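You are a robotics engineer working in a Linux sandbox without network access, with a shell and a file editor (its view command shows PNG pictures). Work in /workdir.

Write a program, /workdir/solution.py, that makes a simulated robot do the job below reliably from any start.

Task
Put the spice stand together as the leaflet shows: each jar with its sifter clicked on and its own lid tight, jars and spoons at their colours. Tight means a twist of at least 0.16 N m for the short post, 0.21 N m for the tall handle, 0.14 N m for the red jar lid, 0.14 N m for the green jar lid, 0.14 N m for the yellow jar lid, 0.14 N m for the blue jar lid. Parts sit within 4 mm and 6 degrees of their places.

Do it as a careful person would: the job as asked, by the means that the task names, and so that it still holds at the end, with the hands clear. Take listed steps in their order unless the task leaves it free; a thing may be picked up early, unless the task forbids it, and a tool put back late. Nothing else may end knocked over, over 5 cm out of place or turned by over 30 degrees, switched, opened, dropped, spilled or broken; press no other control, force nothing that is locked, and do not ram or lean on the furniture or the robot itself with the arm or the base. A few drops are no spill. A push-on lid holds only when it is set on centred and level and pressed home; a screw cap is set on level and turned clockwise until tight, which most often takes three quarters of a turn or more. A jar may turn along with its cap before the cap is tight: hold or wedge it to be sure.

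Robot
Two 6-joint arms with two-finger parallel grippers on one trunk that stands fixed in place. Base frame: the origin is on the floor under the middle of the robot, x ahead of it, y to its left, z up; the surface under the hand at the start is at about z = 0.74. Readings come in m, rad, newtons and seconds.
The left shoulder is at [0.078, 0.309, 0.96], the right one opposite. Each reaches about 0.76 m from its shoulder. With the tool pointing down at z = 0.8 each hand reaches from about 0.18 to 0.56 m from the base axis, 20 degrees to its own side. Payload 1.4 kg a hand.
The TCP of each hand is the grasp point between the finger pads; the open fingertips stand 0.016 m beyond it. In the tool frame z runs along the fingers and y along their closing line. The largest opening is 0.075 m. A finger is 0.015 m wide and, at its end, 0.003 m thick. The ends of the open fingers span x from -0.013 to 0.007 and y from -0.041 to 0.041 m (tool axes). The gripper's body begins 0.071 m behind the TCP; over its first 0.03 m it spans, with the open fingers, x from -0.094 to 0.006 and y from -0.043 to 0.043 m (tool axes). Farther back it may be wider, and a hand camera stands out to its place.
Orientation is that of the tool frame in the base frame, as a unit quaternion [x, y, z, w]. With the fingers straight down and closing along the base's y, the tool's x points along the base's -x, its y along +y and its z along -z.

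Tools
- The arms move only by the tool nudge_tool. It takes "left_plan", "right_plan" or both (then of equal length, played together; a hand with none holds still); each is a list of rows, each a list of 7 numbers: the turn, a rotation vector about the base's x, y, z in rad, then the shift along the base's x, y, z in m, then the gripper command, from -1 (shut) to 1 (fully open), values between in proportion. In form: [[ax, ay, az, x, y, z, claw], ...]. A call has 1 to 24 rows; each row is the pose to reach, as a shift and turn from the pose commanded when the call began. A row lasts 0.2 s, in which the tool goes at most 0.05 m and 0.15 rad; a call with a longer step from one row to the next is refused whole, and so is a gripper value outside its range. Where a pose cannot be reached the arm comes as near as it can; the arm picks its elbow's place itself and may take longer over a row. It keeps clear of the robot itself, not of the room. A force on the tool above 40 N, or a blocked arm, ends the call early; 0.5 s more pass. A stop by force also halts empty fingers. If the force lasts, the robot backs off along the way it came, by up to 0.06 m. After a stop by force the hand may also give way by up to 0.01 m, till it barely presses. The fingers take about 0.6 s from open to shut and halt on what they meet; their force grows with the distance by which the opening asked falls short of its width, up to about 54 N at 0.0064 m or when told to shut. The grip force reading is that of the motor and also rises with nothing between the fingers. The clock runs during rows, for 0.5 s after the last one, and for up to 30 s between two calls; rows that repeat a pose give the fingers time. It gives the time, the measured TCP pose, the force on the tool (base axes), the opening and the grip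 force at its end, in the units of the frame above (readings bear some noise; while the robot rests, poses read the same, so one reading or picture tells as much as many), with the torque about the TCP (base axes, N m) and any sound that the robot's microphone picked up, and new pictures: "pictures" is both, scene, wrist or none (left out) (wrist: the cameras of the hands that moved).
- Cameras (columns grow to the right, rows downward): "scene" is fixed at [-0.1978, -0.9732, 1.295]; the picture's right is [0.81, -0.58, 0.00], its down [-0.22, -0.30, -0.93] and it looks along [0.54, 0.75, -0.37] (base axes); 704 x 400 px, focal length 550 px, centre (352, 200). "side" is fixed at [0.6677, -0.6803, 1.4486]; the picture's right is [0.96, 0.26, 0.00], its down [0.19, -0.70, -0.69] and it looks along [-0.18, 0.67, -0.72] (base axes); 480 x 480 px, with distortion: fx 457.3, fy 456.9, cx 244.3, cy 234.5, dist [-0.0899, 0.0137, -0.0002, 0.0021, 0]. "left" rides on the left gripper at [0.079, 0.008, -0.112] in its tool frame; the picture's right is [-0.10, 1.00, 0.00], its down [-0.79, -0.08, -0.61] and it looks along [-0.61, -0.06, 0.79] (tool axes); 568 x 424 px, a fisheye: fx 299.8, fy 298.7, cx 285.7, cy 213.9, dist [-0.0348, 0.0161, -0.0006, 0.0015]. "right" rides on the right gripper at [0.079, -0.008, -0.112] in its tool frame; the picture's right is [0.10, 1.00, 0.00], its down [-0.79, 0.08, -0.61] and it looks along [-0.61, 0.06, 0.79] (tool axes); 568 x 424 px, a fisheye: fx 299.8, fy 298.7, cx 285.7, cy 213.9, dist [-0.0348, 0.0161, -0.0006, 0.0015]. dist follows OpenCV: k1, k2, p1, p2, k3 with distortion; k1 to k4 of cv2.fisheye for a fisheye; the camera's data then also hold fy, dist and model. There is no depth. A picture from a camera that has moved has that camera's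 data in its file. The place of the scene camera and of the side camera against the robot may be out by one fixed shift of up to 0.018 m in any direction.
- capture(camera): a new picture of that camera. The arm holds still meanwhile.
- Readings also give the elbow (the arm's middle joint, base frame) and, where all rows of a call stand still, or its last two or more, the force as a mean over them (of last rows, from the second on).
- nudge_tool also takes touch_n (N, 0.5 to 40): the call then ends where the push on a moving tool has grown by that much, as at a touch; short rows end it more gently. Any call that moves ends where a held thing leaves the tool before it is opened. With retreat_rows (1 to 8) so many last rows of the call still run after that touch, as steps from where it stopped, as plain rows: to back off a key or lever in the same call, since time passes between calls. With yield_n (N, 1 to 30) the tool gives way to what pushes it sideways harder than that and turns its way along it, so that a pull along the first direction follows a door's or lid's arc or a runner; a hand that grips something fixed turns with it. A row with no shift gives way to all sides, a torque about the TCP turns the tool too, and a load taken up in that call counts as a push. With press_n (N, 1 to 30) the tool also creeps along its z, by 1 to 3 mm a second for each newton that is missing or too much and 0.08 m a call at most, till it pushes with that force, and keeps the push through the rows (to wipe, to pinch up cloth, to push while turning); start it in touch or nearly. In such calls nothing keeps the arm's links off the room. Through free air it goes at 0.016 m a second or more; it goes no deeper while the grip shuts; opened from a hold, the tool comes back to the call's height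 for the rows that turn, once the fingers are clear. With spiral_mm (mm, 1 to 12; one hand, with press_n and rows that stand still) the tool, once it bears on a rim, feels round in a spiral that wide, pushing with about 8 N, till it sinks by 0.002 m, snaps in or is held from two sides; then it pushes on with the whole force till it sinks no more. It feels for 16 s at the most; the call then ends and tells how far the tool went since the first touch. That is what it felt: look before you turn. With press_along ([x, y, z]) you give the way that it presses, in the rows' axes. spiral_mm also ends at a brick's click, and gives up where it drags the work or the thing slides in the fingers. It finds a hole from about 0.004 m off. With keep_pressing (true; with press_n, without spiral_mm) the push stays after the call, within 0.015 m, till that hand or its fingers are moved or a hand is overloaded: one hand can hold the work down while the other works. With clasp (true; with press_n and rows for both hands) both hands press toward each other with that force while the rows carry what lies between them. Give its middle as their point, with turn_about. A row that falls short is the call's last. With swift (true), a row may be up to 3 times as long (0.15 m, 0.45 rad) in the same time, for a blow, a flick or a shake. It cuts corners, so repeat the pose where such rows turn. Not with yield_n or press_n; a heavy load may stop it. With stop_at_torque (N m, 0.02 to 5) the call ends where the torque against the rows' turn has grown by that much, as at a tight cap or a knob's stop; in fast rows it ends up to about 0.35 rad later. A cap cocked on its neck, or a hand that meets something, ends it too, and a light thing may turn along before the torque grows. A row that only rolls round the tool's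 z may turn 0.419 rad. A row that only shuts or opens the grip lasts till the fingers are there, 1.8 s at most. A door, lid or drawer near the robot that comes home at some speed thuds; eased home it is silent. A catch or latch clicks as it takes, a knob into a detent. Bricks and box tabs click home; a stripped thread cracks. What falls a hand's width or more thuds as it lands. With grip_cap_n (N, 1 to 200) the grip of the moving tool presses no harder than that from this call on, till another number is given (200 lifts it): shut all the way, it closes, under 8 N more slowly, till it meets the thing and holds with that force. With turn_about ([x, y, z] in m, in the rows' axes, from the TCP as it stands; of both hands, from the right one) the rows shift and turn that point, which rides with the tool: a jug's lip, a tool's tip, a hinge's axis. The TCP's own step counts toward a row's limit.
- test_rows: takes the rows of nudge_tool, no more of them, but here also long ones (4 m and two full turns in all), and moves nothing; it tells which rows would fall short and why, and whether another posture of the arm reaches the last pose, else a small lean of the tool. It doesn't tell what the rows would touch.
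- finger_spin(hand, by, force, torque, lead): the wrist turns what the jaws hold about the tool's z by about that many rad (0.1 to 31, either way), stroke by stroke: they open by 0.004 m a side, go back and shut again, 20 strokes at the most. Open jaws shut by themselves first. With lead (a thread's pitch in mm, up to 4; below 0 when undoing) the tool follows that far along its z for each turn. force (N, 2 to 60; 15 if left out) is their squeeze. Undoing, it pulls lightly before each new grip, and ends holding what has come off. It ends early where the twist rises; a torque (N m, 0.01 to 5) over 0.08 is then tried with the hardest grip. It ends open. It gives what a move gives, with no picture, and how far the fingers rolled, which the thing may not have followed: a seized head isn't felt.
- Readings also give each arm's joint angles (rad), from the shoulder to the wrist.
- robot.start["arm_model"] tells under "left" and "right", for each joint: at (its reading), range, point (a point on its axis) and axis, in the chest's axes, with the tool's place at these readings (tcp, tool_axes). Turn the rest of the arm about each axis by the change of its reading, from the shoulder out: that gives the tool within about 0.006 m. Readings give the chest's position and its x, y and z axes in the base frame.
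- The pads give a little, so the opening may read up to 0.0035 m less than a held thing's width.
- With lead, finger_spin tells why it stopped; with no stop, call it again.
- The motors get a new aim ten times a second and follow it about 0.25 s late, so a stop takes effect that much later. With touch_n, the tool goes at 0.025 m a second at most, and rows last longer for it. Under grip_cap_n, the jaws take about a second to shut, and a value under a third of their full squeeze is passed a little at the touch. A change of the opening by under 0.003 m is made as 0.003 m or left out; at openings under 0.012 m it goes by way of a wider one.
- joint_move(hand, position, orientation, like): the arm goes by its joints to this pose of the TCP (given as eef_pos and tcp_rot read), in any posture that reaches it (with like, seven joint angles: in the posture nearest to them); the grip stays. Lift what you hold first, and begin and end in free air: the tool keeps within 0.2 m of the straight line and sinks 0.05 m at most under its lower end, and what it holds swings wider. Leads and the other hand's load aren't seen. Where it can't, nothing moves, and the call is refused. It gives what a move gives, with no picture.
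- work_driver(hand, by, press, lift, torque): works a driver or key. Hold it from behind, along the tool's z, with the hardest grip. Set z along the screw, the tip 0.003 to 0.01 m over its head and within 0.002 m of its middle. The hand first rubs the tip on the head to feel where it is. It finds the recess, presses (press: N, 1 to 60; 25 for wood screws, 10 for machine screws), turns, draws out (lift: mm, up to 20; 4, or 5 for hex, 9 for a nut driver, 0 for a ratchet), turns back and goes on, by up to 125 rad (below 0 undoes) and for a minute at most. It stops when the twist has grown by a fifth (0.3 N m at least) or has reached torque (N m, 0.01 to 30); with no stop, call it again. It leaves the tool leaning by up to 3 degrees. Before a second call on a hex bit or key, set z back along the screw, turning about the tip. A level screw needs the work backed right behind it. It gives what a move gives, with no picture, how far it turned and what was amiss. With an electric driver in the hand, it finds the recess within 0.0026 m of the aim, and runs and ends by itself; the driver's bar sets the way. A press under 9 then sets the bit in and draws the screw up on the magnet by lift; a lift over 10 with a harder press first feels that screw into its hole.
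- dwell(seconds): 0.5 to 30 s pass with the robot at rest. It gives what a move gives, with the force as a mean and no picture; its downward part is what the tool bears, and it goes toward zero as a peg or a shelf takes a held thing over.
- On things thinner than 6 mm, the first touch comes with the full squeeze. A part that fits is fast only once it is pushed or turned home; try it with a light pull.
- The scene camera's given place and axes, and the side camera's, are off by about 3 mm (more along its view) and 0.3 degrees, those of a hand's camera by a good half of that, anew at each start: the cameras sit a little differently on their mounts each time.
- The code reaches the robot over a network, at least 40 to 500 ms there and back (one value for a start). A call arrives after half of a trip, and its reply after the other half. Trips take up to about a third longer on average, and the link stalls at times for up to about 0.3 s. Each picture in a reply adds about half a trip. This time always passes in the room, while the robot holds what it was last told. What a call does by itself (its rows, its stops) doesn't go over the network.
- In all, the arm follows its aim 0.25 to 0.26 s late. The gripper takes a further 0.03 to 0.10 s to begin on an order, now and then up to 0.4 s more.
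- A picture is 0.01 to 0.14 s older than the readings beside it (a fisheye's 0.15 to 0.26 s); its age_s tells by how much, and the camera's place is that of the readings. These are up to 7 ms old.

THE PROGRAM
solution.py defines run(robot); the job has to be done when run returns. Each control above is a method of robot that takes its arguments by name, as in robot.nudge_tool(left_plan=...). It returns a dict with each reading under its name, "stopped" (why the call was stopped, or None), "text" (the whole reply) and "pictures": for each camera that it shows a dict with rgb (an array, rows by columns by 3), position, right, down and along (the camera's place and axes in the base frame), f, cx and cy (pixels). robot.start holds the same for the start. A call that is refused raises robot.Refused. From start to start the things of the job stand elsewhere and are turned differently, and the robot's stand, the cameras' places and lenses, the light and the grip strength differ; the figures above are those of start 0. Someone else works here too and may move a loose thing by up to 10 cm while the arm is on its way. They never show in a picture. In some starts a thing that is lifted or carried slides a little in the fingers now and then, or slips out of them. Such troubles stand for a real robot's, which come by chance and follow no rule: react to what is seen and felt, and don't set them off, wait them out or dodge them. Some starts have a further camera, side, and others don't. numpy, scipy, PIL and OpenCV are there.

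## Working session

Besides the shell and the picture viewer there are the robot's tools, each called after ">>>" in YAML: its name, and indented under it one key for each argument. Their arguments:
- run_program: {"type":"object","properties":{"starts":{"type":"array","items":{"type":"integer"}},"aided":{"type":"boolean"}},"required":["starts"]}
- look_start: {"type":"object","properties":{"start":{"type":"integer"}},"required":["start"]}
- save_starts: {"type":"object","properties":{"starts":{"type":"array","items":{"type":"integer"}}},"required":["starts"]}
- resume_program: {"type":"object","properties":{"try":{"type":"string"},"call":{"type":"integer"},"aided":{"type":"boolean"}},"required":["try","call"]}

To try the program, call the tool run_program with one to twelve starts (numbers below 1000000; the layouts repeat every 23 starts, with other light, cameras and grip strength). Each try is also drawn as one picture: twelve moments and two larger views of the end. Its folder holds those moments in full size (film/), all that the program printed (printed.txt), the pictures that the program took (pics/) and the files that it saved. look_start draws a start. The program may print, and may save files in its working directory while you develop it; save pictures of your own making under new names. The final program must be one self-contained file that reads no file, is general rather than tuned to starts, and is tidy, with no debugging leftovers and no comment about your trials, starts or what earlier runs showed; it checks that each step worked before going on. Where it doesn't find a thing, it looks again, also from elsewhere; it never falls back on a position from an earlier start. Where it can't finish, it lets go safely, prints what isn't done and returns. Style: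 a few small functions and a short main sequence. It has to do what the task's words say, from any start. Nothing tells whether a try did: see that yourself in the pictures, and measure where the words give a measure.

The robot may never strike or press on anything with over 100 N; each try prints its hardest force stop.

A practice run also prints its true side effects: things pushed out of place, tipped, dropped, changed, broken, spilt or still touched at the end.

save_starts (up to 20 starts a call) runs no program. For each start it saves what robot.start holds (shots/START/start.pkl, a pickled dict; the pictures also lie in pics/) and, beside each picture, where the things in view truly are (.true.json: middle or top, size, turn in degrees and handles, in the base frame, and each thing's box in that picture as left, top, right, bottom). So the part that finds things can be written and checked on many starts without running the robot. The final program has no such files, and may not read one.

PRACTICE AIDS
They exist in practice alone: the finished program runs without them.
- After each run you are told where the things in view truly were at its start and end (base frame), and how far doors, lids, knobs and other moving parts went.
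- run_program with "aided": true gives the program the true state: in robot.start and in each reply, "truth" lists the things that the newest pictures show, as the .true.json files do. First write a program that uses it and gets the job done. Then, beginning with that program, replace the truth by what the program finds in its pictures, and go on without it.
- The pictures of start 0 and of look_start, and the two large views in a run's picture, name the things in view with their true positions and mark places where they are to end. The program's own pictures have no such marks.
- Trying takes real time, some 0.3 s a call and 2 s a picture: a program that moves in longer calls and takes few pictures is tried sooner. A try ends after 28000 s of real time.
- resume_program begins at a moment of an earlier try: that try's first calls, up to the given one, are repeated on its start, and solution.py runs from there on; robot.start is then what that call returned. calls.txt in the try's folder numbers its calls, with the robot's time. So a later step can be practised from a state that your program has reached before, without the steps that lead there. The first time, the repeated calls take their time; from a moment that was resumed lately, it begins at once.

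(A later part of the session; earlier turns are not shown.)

```bash
cd /workdir && cat src/h_job.py; cat dev/hook.py dev/wrapper.py dev/ed.py
```

```text
# ---------------------------------------------------------------- joining the parts

Thread = namedtuple("Thread", "tight pitch grip")
THREADS = {"post": Thread(0.16, 1.25 * MM, 50), "handle": Thread(0.21, 1.25 * MM, 50), "lid": Thread(0.14, 4 * MM, 60)}
SUNFLOWER = polar(np.sqrt(np.arange(16)), 2.4 * np.arange(16))


class Fitter(Cell):
    """Sets parts into their seats, screws them tight and clicks them home."""

    def jostle(self, part):
        """Allows for the play of all that bears a part which has been pushed on."""
        plays = {"jar": sigma(0.3, 0, 1.2, 0), "plate": sigma(0.1, 2, 0.3, 0), "base": sigma(0, 0, 0.5, 0)}
        while part := part.holder:
            self.scene.loosen(part, plays.get(part.kind, np.zeros(6)))

    def probe(self, arm, over, spacing):
        """Dabs the held part onto its seat at one spot after another, till it goes in."""
        part = arm.load
        (rim, rest, slack, push), foot, drift = FITS[part.kind], part.local[:3, 3], np.zeros(3)

        def spot():
            return (inv(part.place) @ part.pose)[:3, 3]

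        def bear(spots, shares):
            if arm.push(over(np.array(spots)), np.outer(shares, -push * Z), foot):
                raise Trouble(f"the {part.name} meets something")

        for aside in SUNFLOWER * spacing:
            hop = [aside + drift + (rim + rise * MM) * Z for rise in (2.5, 2.5, 1, -0.5, -2)]
            bear([spot() * [1, 1, 0] + hop[0] * Z, *hop], [0, 0, 0, 0, 0.3, 1])
            drift += 0.3 * (aside - spot()) * [1, 1, 0]
            step = 4 * MM
            while spot()[2] < rim - 1.3 * MM:
                rim, level = spot()[2], spot() * [0.5, 0.5, 0]
                bear(level + np.outer(np.linspace(rim, max(rim - step, rest - 2 * MM), 4), Z), np.ones(4))
                step = min(2 * step, 12 * MM)
            rim = spot()[2]
            if rim < rest + slack:
                return

    def insert(self, arm):
        """Lowers the held part into its seat, and lets go of it there."""
        part = arm.load
        mouth, rest, slack, _ = FITS[part.kind]
        tool = self.spin_for(arm, part.place @ shift(rest * Z), mouth - rest + 0.015)

        def over(spot):
            return part.place @ shift(spot) @ self.fitted(arm, tool)

        self.descend(arm, part, lambda: over((mouth + 0.015) * Z))
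        for spacing in (0.55, 0.7, 0.9, 0.6, 0.8, 1.1):
            arm.glide(over((mouth + 5 * MM) * Z), 0.3)
            self.check_load(arm)
            arm.settle(over((mouth + 3 * MM) * Z), part.local[:3, 3], 1.2 * MM)
            self.probe(arm, over, spacing * MM)
            self.jostle(part)
            self.check_load(arm)
            arm.relax()
            if (inv(part.place) @ part.pose)[2, 3] < max(rest + slack, mouth - (6 * MM if part.kind == "lid" else 0.03)):
                break
        else:
            raise Trouble(f"the {part.name} does not enter its seat")
        rest *= part.kind != "spoon"
        yaw = about(Z, rotvec(inv(part.place) @ part.pose)[2] * (not part.round))
        self.scene.put(part, part.place @ shift(rest * Z) @ yaw, part.holder, sigma(1.5, 6, 0.6, 2))
        part.seated = True
        self.let_go(arm, arm.width)
        if not self.sits(arm, part, min(rest + slack + 3 * MM, mouth - 1.5 * MM)):
            part.seated = False
            raise Trouble(f"the {part.name} does not sit in its place")

    def sits(self, arm, part, height):
        """Whether pictures, if need be from several sides, show a part level in its seat and under this height."""
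        def good():
            miss = inv(part.seat) @ part.local
            return miss[2, 3] < height and norm(miss[:2, 3]) < 5 * MM and miss[2, 2] > np.cos(6 * DEG)

        seen = self.look(arm, part)
        for arm, tool in [] if seen >= 0.5 and good() else self.planner.vantages(part, 3):
            self.travel(arm, tool)
            self.jostle(part)
            self.scene.loosen(part, sigma(1, 3, 0.5, 1.5))
            seen = max(seen, share := self.look(arm, part))
            if share >= 0.5 and good():
                break
        if seen < 0.36:
            part.seated, part.lost = False, True
        return part.seated and good()

    def wind(self, arm, part, tool, span, reserve):
        """Turns the gripped part clockwise by up to this angle. Gives the angle reached, and whether the part has
        stood up to the torque that makes it tight, with a reserve for the friction in the joints."""
        (tight, pitch, _), press = THREADS[part.kind], PRESSES[part.kind]
        angles = np.arange(0, span + 8 * DEG, 0.5 * DEG)
        sinks = np.minimum(angles * pitch / (2 * np.pi), max((part.local - part.seat)[2, 3], 0))
        path = part.pose @ shift(np.outer(-sinks, Z)) @ about(Z, -angles) @ tool
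        point, end = apply(inv(tool), tool[2, 3] * Z), len(path) - 16

        def reached():
            return norm(rotvec(inv(path) @ arm.pose)).argmin()

        def holds():
            for _ in range(2):
                if arm.push(path[[min(reached() + 5, len(path) - 1)]], -press * Z, point):
                    raise Trouble(f"the {part.name} cannot be turned")
                if arm.moment(part.middle) < 0.6 * tight + 0.05:
                    return False
            return arm.moment(part.middle) > tight + reserve

        firm = holds()
        for _ in range(8):
            if firm or reached() > end - 12:
                break
            stopped = arm.push(path[reached():end + 1:14][:22], -press * Z, point, stop_at_torque=0.13)
            firm = (stopped or arm.moment(part.middle) > tight) and holds()
        part.local = part.local @ shift(-sinks[reached()] * Z)
        return angles[reached()], firm

    def screw(self, part):
        """Turns a part clockwise, stroke by stroke, till it is tight. A lid is pressed down hard meanwhile,
        so that its jar stays put."""
        arm, tool, width, span, cost = self.planner.stroke(part)
        if cost == np.inf:
            raise Trouble(f"no hand can turn the {part.name}")
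        self.reach_for(arm, part, tool, width)
        opening, thread, turned = arm.opening, THREADS[part.kind], 0
        length = FITS[part.kind].rest / thread.pitch * 2 * np.pi
        for _ in range(int((length + 3 * np.pi) / span) + 3):
            arm.settle(part.pose @ tool, within=1.3 * MM)
            arm.jaws(0, thread.grip)
            if abs(arm.gap - width) > 4.5 * MM:
                raise Trouble(f"the {part.name} is not gripped well")
            angle, firm = self.wind(arm, part, tool, span, 0.1 if turned < length + np.pi else 0.06)
            turned += angle
            arm.relax()
            arm.jaws(opening)
            self.scene.loosen(part, sigma(0.2, 0, 0.05, 0.7))
            self.jostle(part)
            if firm:
                self.let_go(arm, width)
                if self.sits(arm, part, 3 * MM):
                    return
                break
            back = np.linspace(-angle, 0, int(angle / (7 * DEG)) + 2)
            arm.drive(ik(arm.side, part.pose @ about(Z, back) @ tool)[0], 1)
            self.look(arm, part)
        raise Trouble(f"the {part.name} does not go down tight")

    def click(self, part):
        """Presses on a sifter with the shut fingertips, harder and harder, till it is heard to snap home."""
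        arm, tool, _, _, cost = self.planner.stroke(part, "press", [0])
        if cost == np.inf:
            raise Trouble(f"no hand can press on the {part.name}")
        arm.jaws(0, GRIPS["press"][3])
        self.descend(arm, part, lambda: part.pose @ shift(0.02 * Z) @ tool)
        arm.settle(part.pose @ shift(0.004 * Z) @ tool, 16 * MM * Z, 1.3 * MM)
        snaps = arm.snaps
        for force in (3, 14, 22, 28, 33, 37):
            if arm.push([part.pose @ tool], -force * Z, 16 * MM * Z) or arm.snaps > snaps:
                break
        arm.relax()
        arm.glide(shift(0.03 * Z) @ arm.pose)
        arm.jaws(OPEN)
        if arm.snaps == snaps:
            part.seated = False
            raise Trouble(f"the {part.name} does not click")
        self.scene.put(part, part.place, part.holder, sigma(1, 0, 0.3, 1))


# ---------------------------------------------------------------- the job

class Job(Fitter):
    """Follows the leaflet part by part, and starts a part anew where something goes wrong."""

    def next_move(self, part):
        """The next move that brings a part nearer to its seat, and whether it ends there."""
        mouth, rest, *_ = FITS[part.kind]
        for yaws in self.planner.facings() if part.kind == "plate" else [[0]]:
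            seats = [shift(part.seat[:3, 3]) @ about(Z, yaw) for yaw in yaws]
            goals = [part.holder.pose @ seat @ shift(rest * Z) for seat in seats]
            if move := self.planner.next_move(part, goals, mouth - rest + 0.015):
                for seat, goal in zip(seats, goals):
                    if move.goal is goal:
                        part.seat = seat
                        return move, True
                return move, False
        raise Trouble(f"no hand can bring the {part.name} to its place")

    def fetch(self, part):
        """Gets a part into a hand that can seat it, clearing the way and changing the grip as needed."""
        for _ in range(8):
            if self.stale or not (part.found and part.holder.found):
                self.search()
            if not (part.found and part.holder.found):
                raise Trouble(f"the {part.name} or its place is not in sight")
            move, last = self.next_move(part)
            if last:
                self.pick(move)
                return move.arm
            self.carry_out(move)
        raise Trouble(f"the {part.name} gets no nearer to its place")

    def berth(self):
        """Slides a base that stands too far off for the work to where the hands reach all round it."""
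        for _ in range(8):
            if self.stale or not self.scene.base.found:
                self.search()
            if not self.scene.base.found or remoteness(self.scene.base.middle) < 0.465:
                return
            if not (move := self.planner.berth()):
                raise Trouble("the base cannot be brought nearer")
            self.carry_out(move)

    def mount(self, part):
        if not part.seated:
            self.insert(self.fetch(part))
        if self.stale:
            self.search()
        if part.kind in THREADS:
            self.screw(part)
        elif part.kind == "sifter":
            self.click(part)
        part.done = True

    def free(self, arm):
        """Gets a hand out of touch with everything."""
        arm.reset()
        arm.bias *= 0
        if arm.load and arm.gap < arm.width - 5 * MM:
            arm.load.lost, arm.load, self.stale = True, None, True
        if not arm.load and arm.opening == 0:
            arm.jaws(min(arm.gap + 2 * PLAY, OPEN))
        for _ in range(4):
            if self.planner.gap(arm, arm.joints[None], arm.gap)[0] < 0.012:
                arm.glide(shift(0.02 * Z) @ arm.pose if arm.load else arm.pose @ shift(-0.02 * Z), 0.3)

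    def recover(self):
        """Frees the hands, finds what has moved, and puts down what is held."""
        for arm in self.arms:
            self.free(arm)
        if self.stale:
            self.search()
        for arm in self.arms:
            if arm.load:
                spots = self.planner.spots(arm.load, [(self.scene.base.middle, 0.1)], 8)
                spots.insert(0 if arm.origin[2, 3] < TABLE + 0.03 else len(spots), arm.origin)
                self.set_down(arm, min(spots, key=lambda spot: self.spins(arm, spot, 0.03)[1].min() // 3))
        self.upset = False

    def attempt(self, step, *parts):
        """Tries a step several times, each time in a somewhat different way."""
        self.suspects = set()
        for k in range(7):
            self.planner.whim = 0.5 * k
            try:
                if self.upset:
                    self.recover()
                return step(*parts)
            except (Trouble, self.robot.Refused) as trouble:
                print(trouble)
                self.upset = True
        return None

    def ready(self, part):
        """Whether all that has to come before a part is done."""
        before = [other for step in self.scene.steps for other in step if other.holder is part.holder]
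        return (part.holder.done or part.holder is self.scene.base) and all(
            other.done for other in before[:before.index(part)] if other.kind in ("plate", "sifter"))

    def ease(self, part):
        """How hard it is to take a part as things lie; the easiest goes first."""
        return self.planner.holds(part, part.pose).min() if part.found else np.inf

    def park(self):
        for arm in self.arms:
            arm.opening = OPEN
            self.travel(arm, lookout(arm, *PARK))


def run(robot):
    job = Job(robot)
    job.attempt(job.survey)
    job.attempt(job.berth)
    for step in job.scene.steps:
        waiting = [part for part in step if job.ready(part)]
        while waiting:
            waiting.sort(key=job.ease)
            job.attempt(job.mount, waiting.pop(0))
    job.attempt(job.park)
    missing = [part.name for step in job.scene.steps for part in step if not part.done]
    print("Not done: " + ", ".join(missing) if missing else "The spice stand is put together.")
"""development only: logging, overlays, checkpoints"""
import os,pickle,time,sys
import sol
from sol import *
cv2.setNumThreads(1)
np.set_printoptions(precision=1,suppress=True,linewidth=200)
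class Counted:
    def __init__(s,robot,n=0): s._r=robot; s.Refused=robot.Refused; s.start=robot.start; s.n=n; s.last=robot.start; s.truth=robot.start.get('truth'); s.t=robot.start['time_s']
    def __getattr__(s,name):
        if name.startswith('_'): raise AttributeError(name)
        def call(**kw):
            t0=time.time(); r=getattr(s._r,name)(**kw); CLOCK['pic' if r.get('pictures') else 'move']+=time.time()-t0; s.n+=1; s.last=r; s.t=r.get('time_s',s.t)
            if r.get('truth') and r.get('pictures'): s.truth=r['truth']
            extra=[l for l in r['text'].split('\n') if l and not l.startswith(('left_','right_','chest','time_s','left j','right j')) and 'picture' not in l and 'stops so far' not in l and 'camera' not in l]
            if extra or r['stopped']: log('  robot:',r['stopped'] or '',*[l[:200] for l in extra if l not in str(r['stopped'])])
            return r
        return call
ROBOT=None; CLOCK={'pic':0,'move':0}; T0=time.time()
import resource
def clock(): return 'real %.0f cpu %.0f pics %.0f moves %.0f MB %.0f'%(time.time()-T0,time.process_time(),CLOCK['pic'],CLOCK['move'],resource.getrusage(0).ru_maxrss/1024)
def log(*a): print(f'[{ROBOT.n} {ROBOT.t:.0f}s]',*a,flush=True)
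def overlay(sc,v,sup,zoom=1.5):
    im=cv2.resize(v.rgb[...,::-1],None,fx=zoom,fy=zoom,interpolation=cv2.INTER_CUBIC)
    for p in sup:
        o=Outline(v,p,p.pose,sc.rods(but=p))
        if not len(o): continue
        off,f=o.edges()
        for u,g in zip(o.pixels,f&(abs(off)<1.3)): cv2.circle(im,tuple(((u+.5)*zoom*8-4).astype(int).tolist()),7,(255,255,0) if g else (255,0,255),-1,shift=3)
        cv2.putText(im,'%.2f'%sup[p],tuple((o.pixels.mean(0)*zoom).astype(int).tolist()),0,.4,(0,0,0),1)
    return im
_absorb=Scene.absorb
def absorb(self,view,first=None):
    before=first.pose if first is not None and first.found else None
    sup=_absorb(self,view,first); os.makedirs('v',exist_ok=True)
    if first is not None or VERBOSE:
        im=overlay(self,view,sup); cv2.putText(im,f'{ROBOT.n} {first.name if first else ""}',(5,20),0,.7,(0,0,255),2)
        cv2.imwrite(f'v/{ROBOT.n:04d}.jpg',im,[1,85])
        if first is not None: log('  look',first.name,'%.2f'%sup.get(first,-1),'moved',(first.pose-before)[:3,3]*1e3,'%.1fdeg'%np.degrees(np.arccos(min(1,first.pose[:3,2]@before[:3,2]))),'low:',*[f'{p.name} {s:.2f}' for p,s in sup.items() if s<.5 and p is not first])
    return sup
VERBOSE=False
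Scene.absorb=absorb
def checkpoint(cell,tag):
    rb=cell.robot; cell.robot=None
    keep=[(a.robot,a.reply) for a in cell.arms]
    for a in cell.arms: a.robot=a.reply=None
    pickle.dump((cell,ROBOT.n),open(f'ck_{tag}.pkl','wb'))
    for a,(r,p) in zip(cell.arms,keep): a.robot,a.reply=r,p
    cell.robot=rb
def begin(robot,ck=None):
    global ROBOT
    if ck:
        cell,n=pickle.load(open(f'/workdir/runs/{ck}.pkl','rb')); ROBOT=Counted(robot,n)
        for a in cell.arms: a.robot=ROBOT; a.read(robot.start)
        cell.__class__=Job; cell.robot=ROBOT; cell.suspects=set(); cell.fresh=set()
        for p in cell.scene.all: p.shape=Shape(p.kind,p.colour)
        return cell
    ROBOT=Counted(robot); return Job(ROBOT)
def truth(name):
    return [t for t in (ROBOT.truth or []) if name in t['name']]
def describe(m):
    g=grips(m.part.kind,m.part.colour); T=m.part.pose@m.tool; ac=lambda c:np.degrees(np.arccos(min(1,c)))
    return '%s %s %s t%.0f p%.0f i%.0f -> %s %s'%(m.arm.hand[0],m.part.name,'PULL' if m.grip is None else 'h%.0f'%(g.points[m.grip][2]*1e3),ac(-m.tool[2,2])*np.sign(m.tool[2,0]),ac(-T[2,2]),np.degrees(np.arcsin(abs(T[2,1]))),'up' if m.goal[2,2]>.7 else 'lying',m.goal[:2,3].round(2).tolist())
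def exerted(arm,at,moved=0):
    """force and torque about the point at, from the joints' deflection"""
    w=np.linalg.solve(screws(arm.side,arm.q).T,STIFFNESS*(arm.aim-arm.q-arm.bias-DRAG*moved))
    return w[3:],w[:3]-np.cross(at,w[3:])
def rel(arm,seat):
    D=inv(seat)@arm.load.pose; return 'at %s tilt %.1f'%(D[:3,3]*1e3,np.degrees(np.arccos(min(1,D[2,2]))))
_settle=Arm.settle
def settle(self,pose,point=np.zeros(3),*a,**kw):
    n=ROBOT.n; _settle(self,pose,point,*a,**kw); log('  settle',ROBOT.n-n,(apply(self.pose,point)-apply(pose,point))*1e3,'bias',self.bias*1e3,'spare %.2f'%ik(self.side,pose)[1])
Arm.settle=settle
def rims(sc,v,p):
    """median miss (mm, outward) of each rim and flank of a part"""
    o=Outline(v,p,p.pose,sc.rods(but=p),400); off,f=o.edges(5.); J=np.einsum('mi,mij->mj',o.normal,o.slope)[:,3:]; mm=off/norm(J)*1e3
    flank=abs(o.rows[:,5])>.5; key=np.c_[norm(o.rows[:,:2])*1e3,np.where(flank,-1,o.rows[:,2]*1e3),np.where(flank,np.sign(o.normal[:,0]),np.where(abs(J[:,2])>.4*norm(J),np.sign(J[:,2]),0))].round()
    return ' | '.join('r%d z%d %+d: %.1f (%d/%d)'%(*k,np.median(mm[m&f]) if (m&f).any() else 9,(m&f).sum(),m.sum()) for k in np.unique(key,axis=0) for m in [(key==k).all(1)] if m.sum()>2)
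def orbit(c,arm,p,views):
    for yaw,pitch,roll,d in views:
        h=np.arctan2(*(p.middle-shoulder(arm.side))[1::-1])+yaw; T=tool_pose(p.middle,h,pitch,roll)@shift(-d*Z)
        if ik(arm.side,T)[1]<.05: log('no',yaw,pitch,roll); continue
        c.travel(arm,T); v=arm.picture(); c.scene.absorb(v,p); print('   ',rims(c.scene,v,p))
_push=Arm.push
def push(self,poses,force,*a,**kw):
    why=_push(self,poses,force,*a,**kw); T=poses[-1]; pt=self.load.local[:3,3] if self.load else np.zeros(3)
    if self.load: log('  push at',(inv(self.load.place)@self.load.pose)[:3,3]*1e3,'F',self.reply[self.hand+'_force'])
    else: log('  push',np.atleast_2d(force)[-1].round(0),'off',(apply(self.pose,pt)-apply(T,pt))*1e3,'rot',np.degrees(rotvec(self.pose@inv(T))),'F',self.reply[self.hand+'_force'],'Mz %.2f'%self.reply[self.hand+'_moment'][2],'axis %.2f'%self.moment(apply(self.pose,a[0] if a else pt)))
    return why
Arm.push=push
def brief(*names):
    return ' '.join('%s %s z%s yaw %s tilt %s;'%(t['name'],t['centre'][:2],t['foot_top_z'],t['yaw'],t['tilt']) for n in names for t in truth(n))
_find=Scene.find
def find(self,part,views,area,lying):
    e,pose=_find(self,part,views,area,lying); m=apply(pose,part.height/2*Z)
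    if part.kind in('post','handle') or part.parent or e<.35: log('  find',part.name,'%.2f'%e,m[:2].round(3).tolist(),'axis %.0f'%np.degrees(np.arctan2(pose[1,2],pose[0,2])) if lying else 'up',len(views))
    return e,pose
Scene.find=find

_next=Job.next_move
def next_move(self,part):
    m,last=_next(self,part); log('MOVE',describe(m),'last' if last else ''); return m,last
Job.next_move=next_move
_stroke=Planner.stroke
def stroke(self,part,*a):
    s=_stroke(self,part,*a)
    if part.seated: log('STROKE',part.name,s.arm.hand,'span %.0f tilt %.0f cost %.1f'%(np.degrees(s.span),np.degrees(np.arccos(min(1,-s.tool[2,2]))),s.cost))
    return s
Planner.stroke=stroke
_mount=Job.mount
def mount(self,part):
    log('MOUNT',part.name,clock())
    if CHECK: checkpoint(self,'%04d'%ROBOT.n)
    try: _mount(self,part)
    except (Trouble,self.robot.Refused) as e: raise
    log('DONE',part.name)
Job.mount=mount
CHECK=True
sol.print=lambda *a: log('TROUBLE',*a)
_jaws=Arm.jaws
def jaws(self,opening,force=None):
    _jaws(self,opening,force)
    if opening==0: log('  grip %.1f F %.0f'%(self.gap*1e3,self.reply[self.hand+'_grasp_force']))
Arm.jaws=jaws
_search=Cell.search
def search(self):
    log('SEARCH'); _search(self); log('  lost:',[p.name for p in self.scene.all if not p.found])
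Cell.search=search
_sits=Fitter.sits
def sits(self,arm,part,height):
    ok=_sits(self,arm,part,height)
    m=inv(part.seat)@part.local; log('CONFIRM',part.name,m[:3,3]*1e3,'tilt %.1f'%np.degrees(np.arccos(min(1,m[2,2]))),'' if ok else 'BAD'); return ok
Fitter.sits=sits
_berth=Planner.berth
def berth(self):
    m=_berth(self); log('MOVE berth',m and describe(m)); return m
Planner.berth=berth
def whole(robot,ck=None,stop=99):
    """the job, from a checkpoint on; gives up after so many troubles"""
    job=begin(robot,ck)
    if not ck: job.attempt(job.survey); log('SURVEY',[p.name for p in job.scene.all if not p.found],clock()); checkpoint(job,'%04ds'%ROBOT.n)
    if not job.scene.post.seated: job.attempt(job.berth)
    for step in job.scene.steps:
        waiting=[part for part in step if job.ready(part) and not part.done]
        while waiting:
            waiting.sort(key=job.ease); part=waiting.pop(0)
            job.attempt(job.mount,part)
            if not part.done: log('GAVE UP',part.name); return
    job.attempt(job.park); log('END',clock())

import builtins,io
_out=[]
def quiet(fn):
    """keeps the log in log.txt, so that the tool's reply stays short"""
    def run(robot):
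        f=open('log.txt','w'); old=sys.stdout; sys.stdout=f
        try: fn(robot)
        finally: sys.stdout=old; f.close(); print(*[l[:110] for l in open('log.txt') if 'TROUBLE' in l or 'GAVE' in l or 'END' in l][-12:],sep='')
    return run
import sys; sys.path.insert(0,'/workdir/dev')
from hook import *
run=quiet(whole)
import glob
def path(f): return f if '/' in f else glob.glob('/workdir/src/'+f+'*')[0]
def sub(f,a,b):
    f=path(f); s=open(f).read(); assert s.count(a)==1,(f,s.count(a),a); open(f,'w').write(s.replace(a,b))
def cut(f,a,b,new):
    """replace from the start of a up to (not including) b"""
    f=path(f); s=open(f).read(); assert s.count(a)==1,(f,s.count(a),a); i=s.index(a); j=s.index(b,i+1) if b else len(s); open(f,'w').write(s[:i]+new+s[j:])
```

```bash
cd /workdir && ls runs/036_start0 | head -30 | tr '\n' ' '; tail -15 runs/036_start0/printed.txt | cut -c1-400; grep -n -B8 -A3 "left the tool" runs/036_start0/log.txt runs/036_start10/log.txt | cut -c1-220; cat dev/t_dry.py
```

```text
calls.txt ck_0056s.pkl ck_0069.pkl ck_0271.pkl ck_0436.pkl ck_0504.pkl ck_0766.pkl ck_0792.pkl ck_0821.pkl ck_0844.pkl ck_0875.pkl ck_0927.pkl ck_0963.pkl ck_1000.pkl ck_1038.pkl ck_1075.pkl ck_1112.pkl film film.png log.txt pics printed.txt solution.py v [254 560s] TROUBLE the post does not enter its seat
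[832 1665s] TROUBLE no free way for the right arm
[888 1761s] TROUBLE the right arm was stopped
[961 1913s] TROUBLE the blue jar or its place is not in sight
[998 1988s] TROUBLE the blue jar or its place is not in sight
[1036 2071s] TROUBLE the blue jar or its place is not in sight
[1073 2145s] TROUBLE the blue jar or its place is not in sight
[1110 2225s] TROUBLE the blue jar or its place is not in sight
[1146 2296s] TROUBLE the blue jar or its place is not in sight
[1146 2296s] GAVE UP blue jar

runs/036_start0/log.txt-565-[875 1734s] MOUNT blue jar real 2003 cpu 67 pics 289 moves 1628 MB 222
runs/036_start0/log.txt-566-[875 1734s] MOVE r blue jar h64 t-45 p44 i0 -> up [0.4, -0.07] last
runs/036_start0/log.txt-567-[878 1744s]   look blue jar 0.79 moved [-0.1  0.  -0. ] 0.1deg low:
runs/036_start0/log.txt-568-[880 1747s]   look blue jar 0.73 moved [-0.1  0.   0. ] 0.1deg low:
runs/036_start0/log.txt-569-[882 1749s]   look blue jar 0.82 moved [-0.1  0.   0. ] 0.1deg low:
runs/036_start0/log.txt-570-[883 1751s]   settle 1 [-0.2  0.2  0.7] bias [  0.1   4.7 -13.1  12.1   0.9   1.4] spare 0.34
runs/036_start0/log.txt-571-[884 1753s]   grip 45.1 F 26
runs/036_start0/log.txt-572-[886 1756s]   look blue jar 0.84 moved [-1.6 -0.6 -0.5] 0.9deg low:
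runs/036_start0/log.txt:573:[887 1760s]   robot: stopped in row 8 (right hand): the held thing left the tool; the commanded pose is now the measured one
runs/036_start0/log.txt-574-[888 1761s] TROUBLE the right arm was stopped
runs/036_start0/log.txt-575-[891 1764s] SEARCH
runs/036_start0/log.txt-576-[927 1840s]   find red lid 0.87 [0.567, -0.339] up 16
--
runs/036_start10/log.txt-227-[457 903s] MOUNT plate real 954 cpu 43 pics 154 moves 733 MB 223
runs/036_start10/log.txt-228-[457 903s] MOVE l plate h16 t-36 p36 i0 -> up [0.49, -0.05] last
runs/036_start10/log.txt-229-[460 917s]   look plate 0.93 moved [-0.1  0.1 -0. ] 0.0deg low:
runs/036_start10/log.txt-230-[462 919s]   look plate 0.86 moved [-0.1  0.1 -0. ] 0.0deg low:
runs/036_start10/log.txt-231-[464 922s]   look plate 0.83 moved [-0.1  0.1  0. ] 0.0deg low:
runs/036_start10/log.txt-232-[470 929s]   settle 6 [-0.3  0.1 -1.6] bias [ 0.7 -5.3  0.8  8.4  5.3  2.2] spare 0.37
runs/036_start10/log.txt-233-[471 931s]   grip 19.6 F 41
runs/036_start10/log.txt-234-[473 934s]   look plate 0.81 moved [-0.1 -1.2 -0.2] 0.7deg low:
runs/036_start10/log.txt:235:[474 936s]   robot: stopped in row 6 (left hand): the held thing left the tool; the commanded pose is now the measured one
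runs/036_start10/log.txt-236-[475 937s] TROUBLE the left arm was stopped
runs/036_start10/log.txt-237-[478 940s] SEARCH
runs/036_start10/log.txt-238-[512 1009s]   find plate 0.49 [0.654, 0.178] up 16
"""the whole job on a kinematic stand-in, without pictures. Arguments: layouts (truth scenes) or checkpoints"""
import sys,time,pickle; sys.path[:0]=['/workdir/dev','/workdir']
import sol
from t_plan import *
OUT=[]; rnd=np.random.default_rng(0)
sol.DRAG=np.zeros(6); sol.BACKLASH=np.full(6,1e-9); sol.print=lambda *a: OUT.append('!!'+str(a[0]).replace('the ',''))
def send(self,aims,openings=None,pictures='none',**o):
    aims=np.clip(aims,*LIMITS.T); self.q=self.aim=aims[-1]
    if openings: self.opening=openings[-1]
    if own_gap(self.side,*arm_balls(self.side,aims,self.opening)).min()<-.003: OUT.append('BODY')
Arm.send=send; Arm.reset=lambda s:None
_push=Arm.push
def push(self,poses,forces,*a,**k):
    _push(self,poses,forces,*a,**k); self.q=self.aim=np.clip(ik(self.side,poses[-1])[0]-self.offset(self.q),*LIMITS.T); self.snaps+=np.min(forces)<-26; self.n=getattr(self,'n',0)+1
Arm.push=push; Arm.moment=lambda s,a:.5*(s.n>4)
def jaws(self,o,f=None): self.opening=o; self.gap=o or getattr(self,'w',0)
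Arm.jaws=jaws
_reach=Cell.reach_for
def reach(self,arm,part,tool,width): arm.w=width; arm.n=0; _reach(self,arm,part,tool,width)
Cell.reach_for=reach
def look(self,arm,part): self.fresh.add(part); return 1.
Cell.look=look
def search(self): self.stale=False; self.tour()
Cell.search=search; Arm.picture=lambda s:None
_pick=Cell.pick
def pick(self,m):
    _pick(self,m); a=m.arm; a.load.local=twist(rnd.normal(size=6)*[.005,.025,.005,.0007,0,.0007])@a.load.local
Cell.pick=pick
Fitter.probe=lambda s,arm,over,sp: arm.glide(over(FITS[arm.load.kind].rest*Z))
Fitter.sits=lambda s,*a:True
def desc(m,last=False): return '%s:%s PULL p%.0f'%(m.arm.hand[0],m.part.name,np.degrees(np.arccos(-(m.part.pose@m.tool)[2,2]))) if m.grip is None else describe(m,last)+('%s'%m.goal[:2,3].round(2) if m.part.kind=='base' else '')
_carry=Cell.carry_out
def carry(self,m): OUT.append(desc(m)); _carry(self,m)
Cell.carry_out=carry
_next=Job.next_move
def nxt(self,part):
    m,last=_next(self,part)
    if last and V and (m.part.pose@m.tool)[2,2]>-.75: OUT.append(desc(m,True))
    return m,last
Job.next_move=nxt
_stroke=Planner.stroke
def stroke(self,part,*a):
    s=_stroke(self,part,*a)
    if part.seated and not a: OUT.append('(%s%.0f/%.0f)'%(s.arm.hand[0],s.span/DEG,np.arccos(min(1,-s.tool[2,2]))/DEG))
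    return s
Planner.stroke=stroke
V=False
def dry(s):
    global rnd; OUT.clear(); t0=time.time()
    if s.isdigit():
        rnd=np.random.default_rng(int(s)); job=truth_job(int(s)%23,(int(s)//23%2,int(s)//23%2))
        for a in job.arms: a.error[:6]=rnd.normal(size=6)*ARM_SPREAD[:6]
    else:
        job=pickle.load(open(f'/workdir/runs/{s}.pkl','rb'))[0]; job.fresh=set()
    job.robot=type('R',(),{'Refused':ZeroDivisionError}); job.stale=False
    for a in job.arms: a.bias*=0
    if not job.scene.post.seated: job.attempt(job.berth)
    for step in job.scene.steps:
        w=[p for p in step if job.ready(p) and not p.done]
        while w: w.sort(key=job.ease); job.attempt(job.mount,w.pop(0))
    job.attempt(job.park)
    out=[o for k,o in enumerate(OUT) if k==0 or o!=OUT[k-1]]
    print(s,*out,'MISSING' if (m:=[p.name for st in job.scene.steps for p in st if not p.done]) else '',*m,'%.0fs'%(time.time()-t0),flush=True)
if __name__=='__main__':
    for s in sys.argv[1:]: dry(s)
```

View /workdir/pics/map.png

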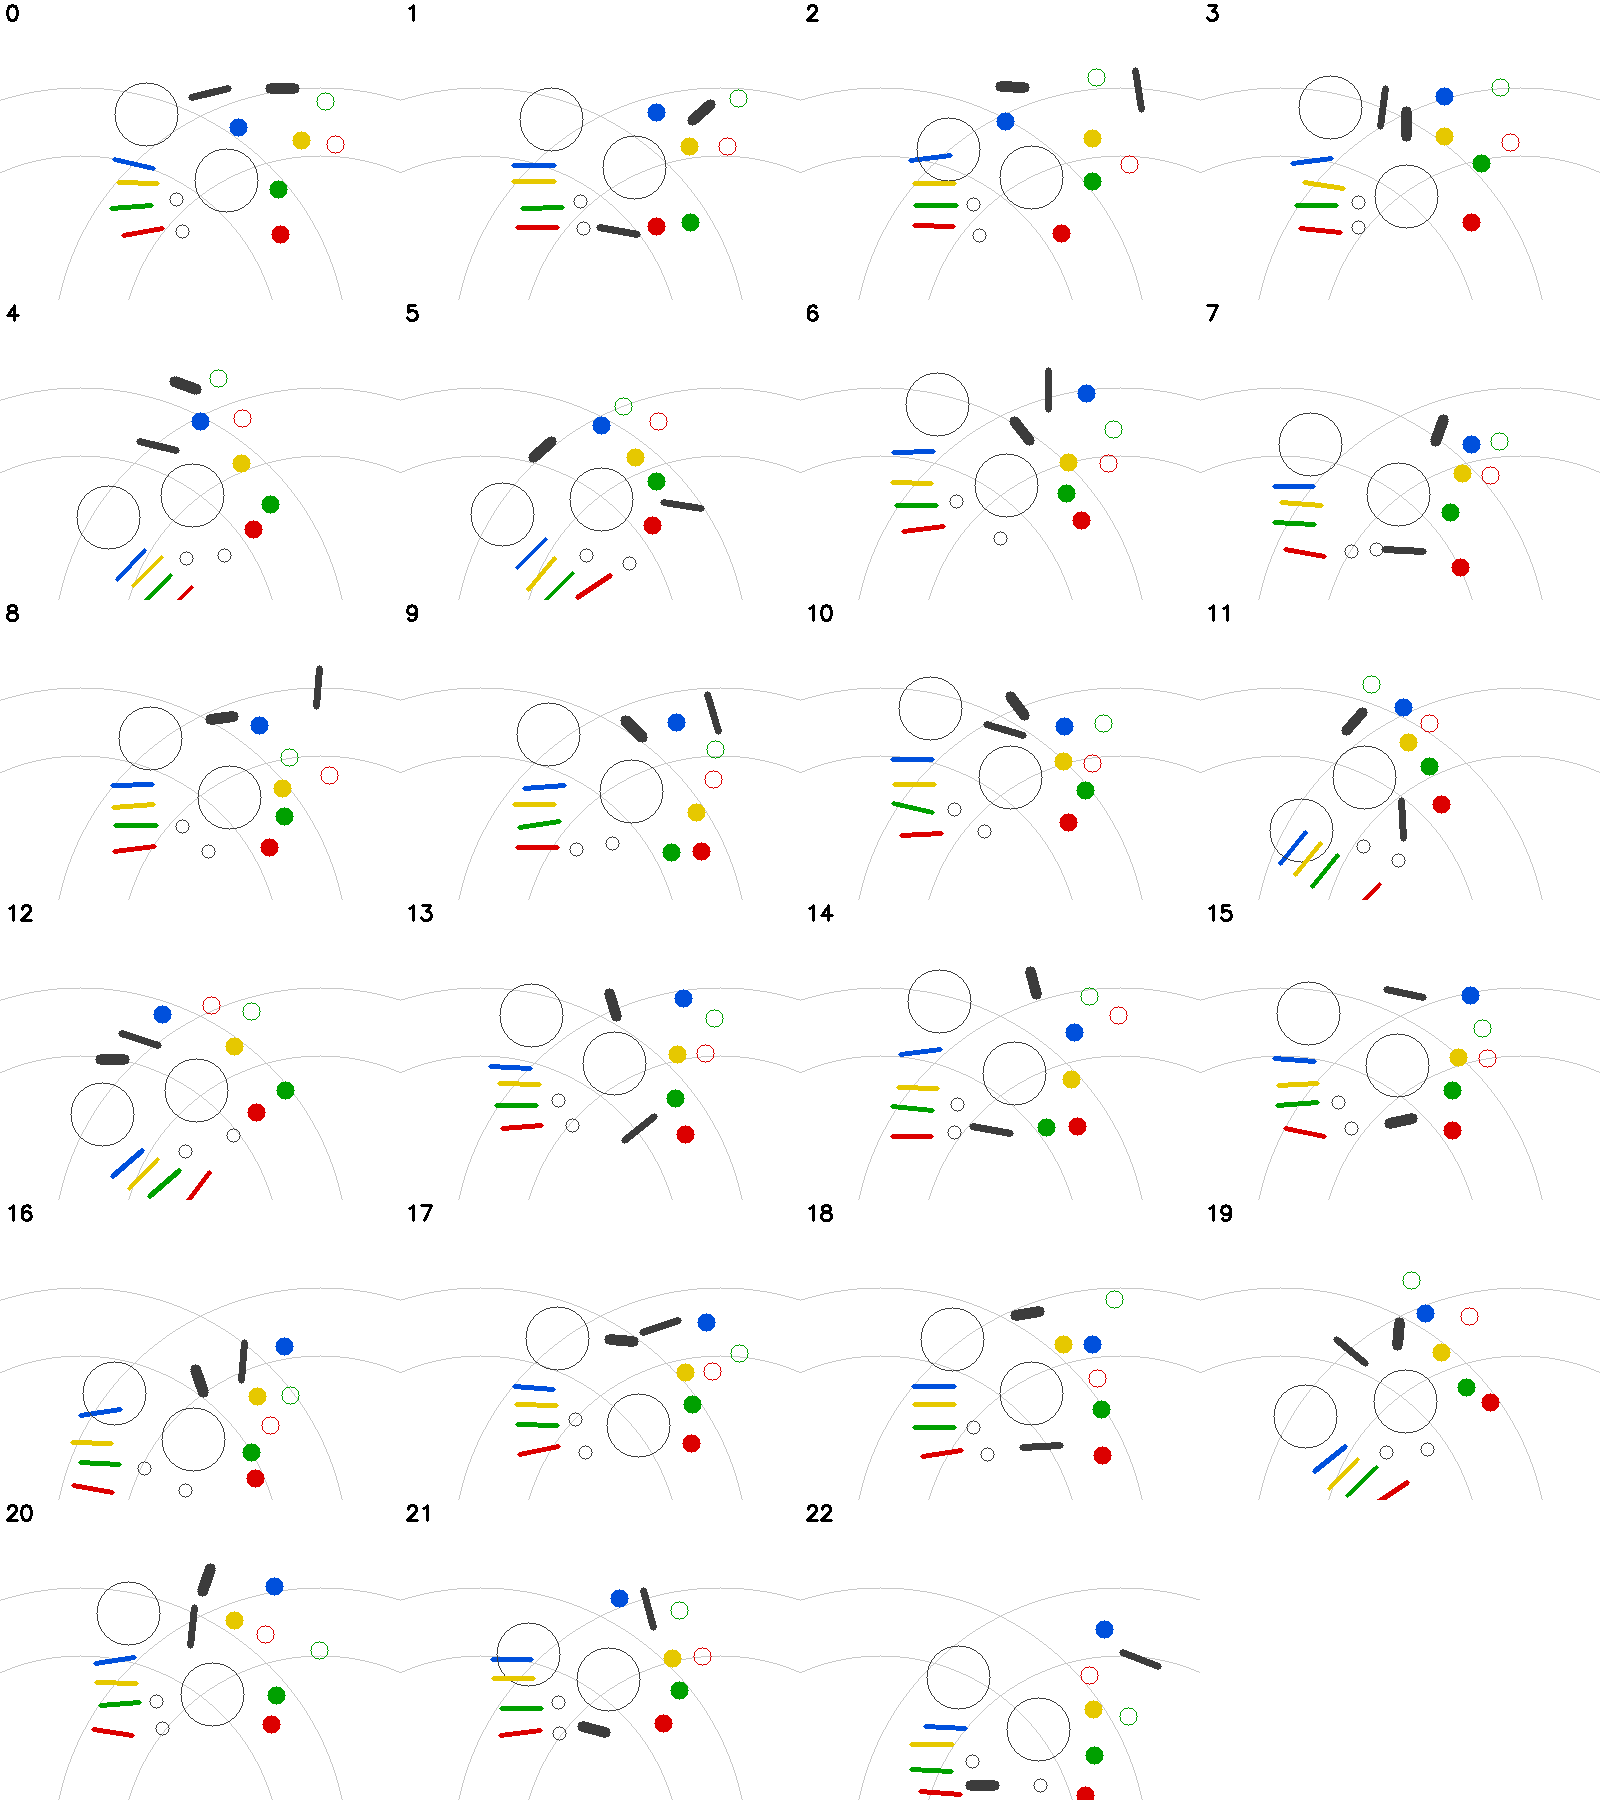

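```bash
cd /workdir && ls runs/036_start0/film; ls runs/036_start0/pics | tail -5; grep -n "blue jar" runs/036_start0/log.txt | tail -12 | cut -c1-200
```

```text
00_0s.png
01_50s.png
02_131s.png
03_215s.png
04_340s.png
05_521s.png
06_794s.png
07_980s.png
08_1210s.png
09_1492s.png
10_1936s.png
11_2296s.png
993_right.png
996_left.json
996_left.png
998_left.json
998_left.png
596:[1073 2145s]   find blue jar 0.23 [0.804, 0.106] up 16
597:[1073 2145s]   lost: ['blue jar']
598:[1073 2145s] TROUBLE the blue jar or its place is not in sight
599:[1075 2148s] MOUNT blue jar real 2299 cpu 79 pics 387 moves 1814 MB 222
601:[1110 2225s]   find blue jar 0.19 [0.607, -0.357] up 16
602:[1110 2225s]   lost: ['blue jar']
603:[1110 2225s] TROUBLE the blue jar or its place is not in sight
604:[1112 2229s] MOUNT blue jar real 2355 cpu 82 pics 405 moves 1849 MB 222
606:[1146 2296s]   find blue jar 0.21 [0.803, 0.106] up 16
607:[1146 2296s]   lost: ['blue jar']
608:[1146 2296s] TROUBLE the blue jar or its place is not in sight
609:[1146 2296s] GAVE UP blue jar
```

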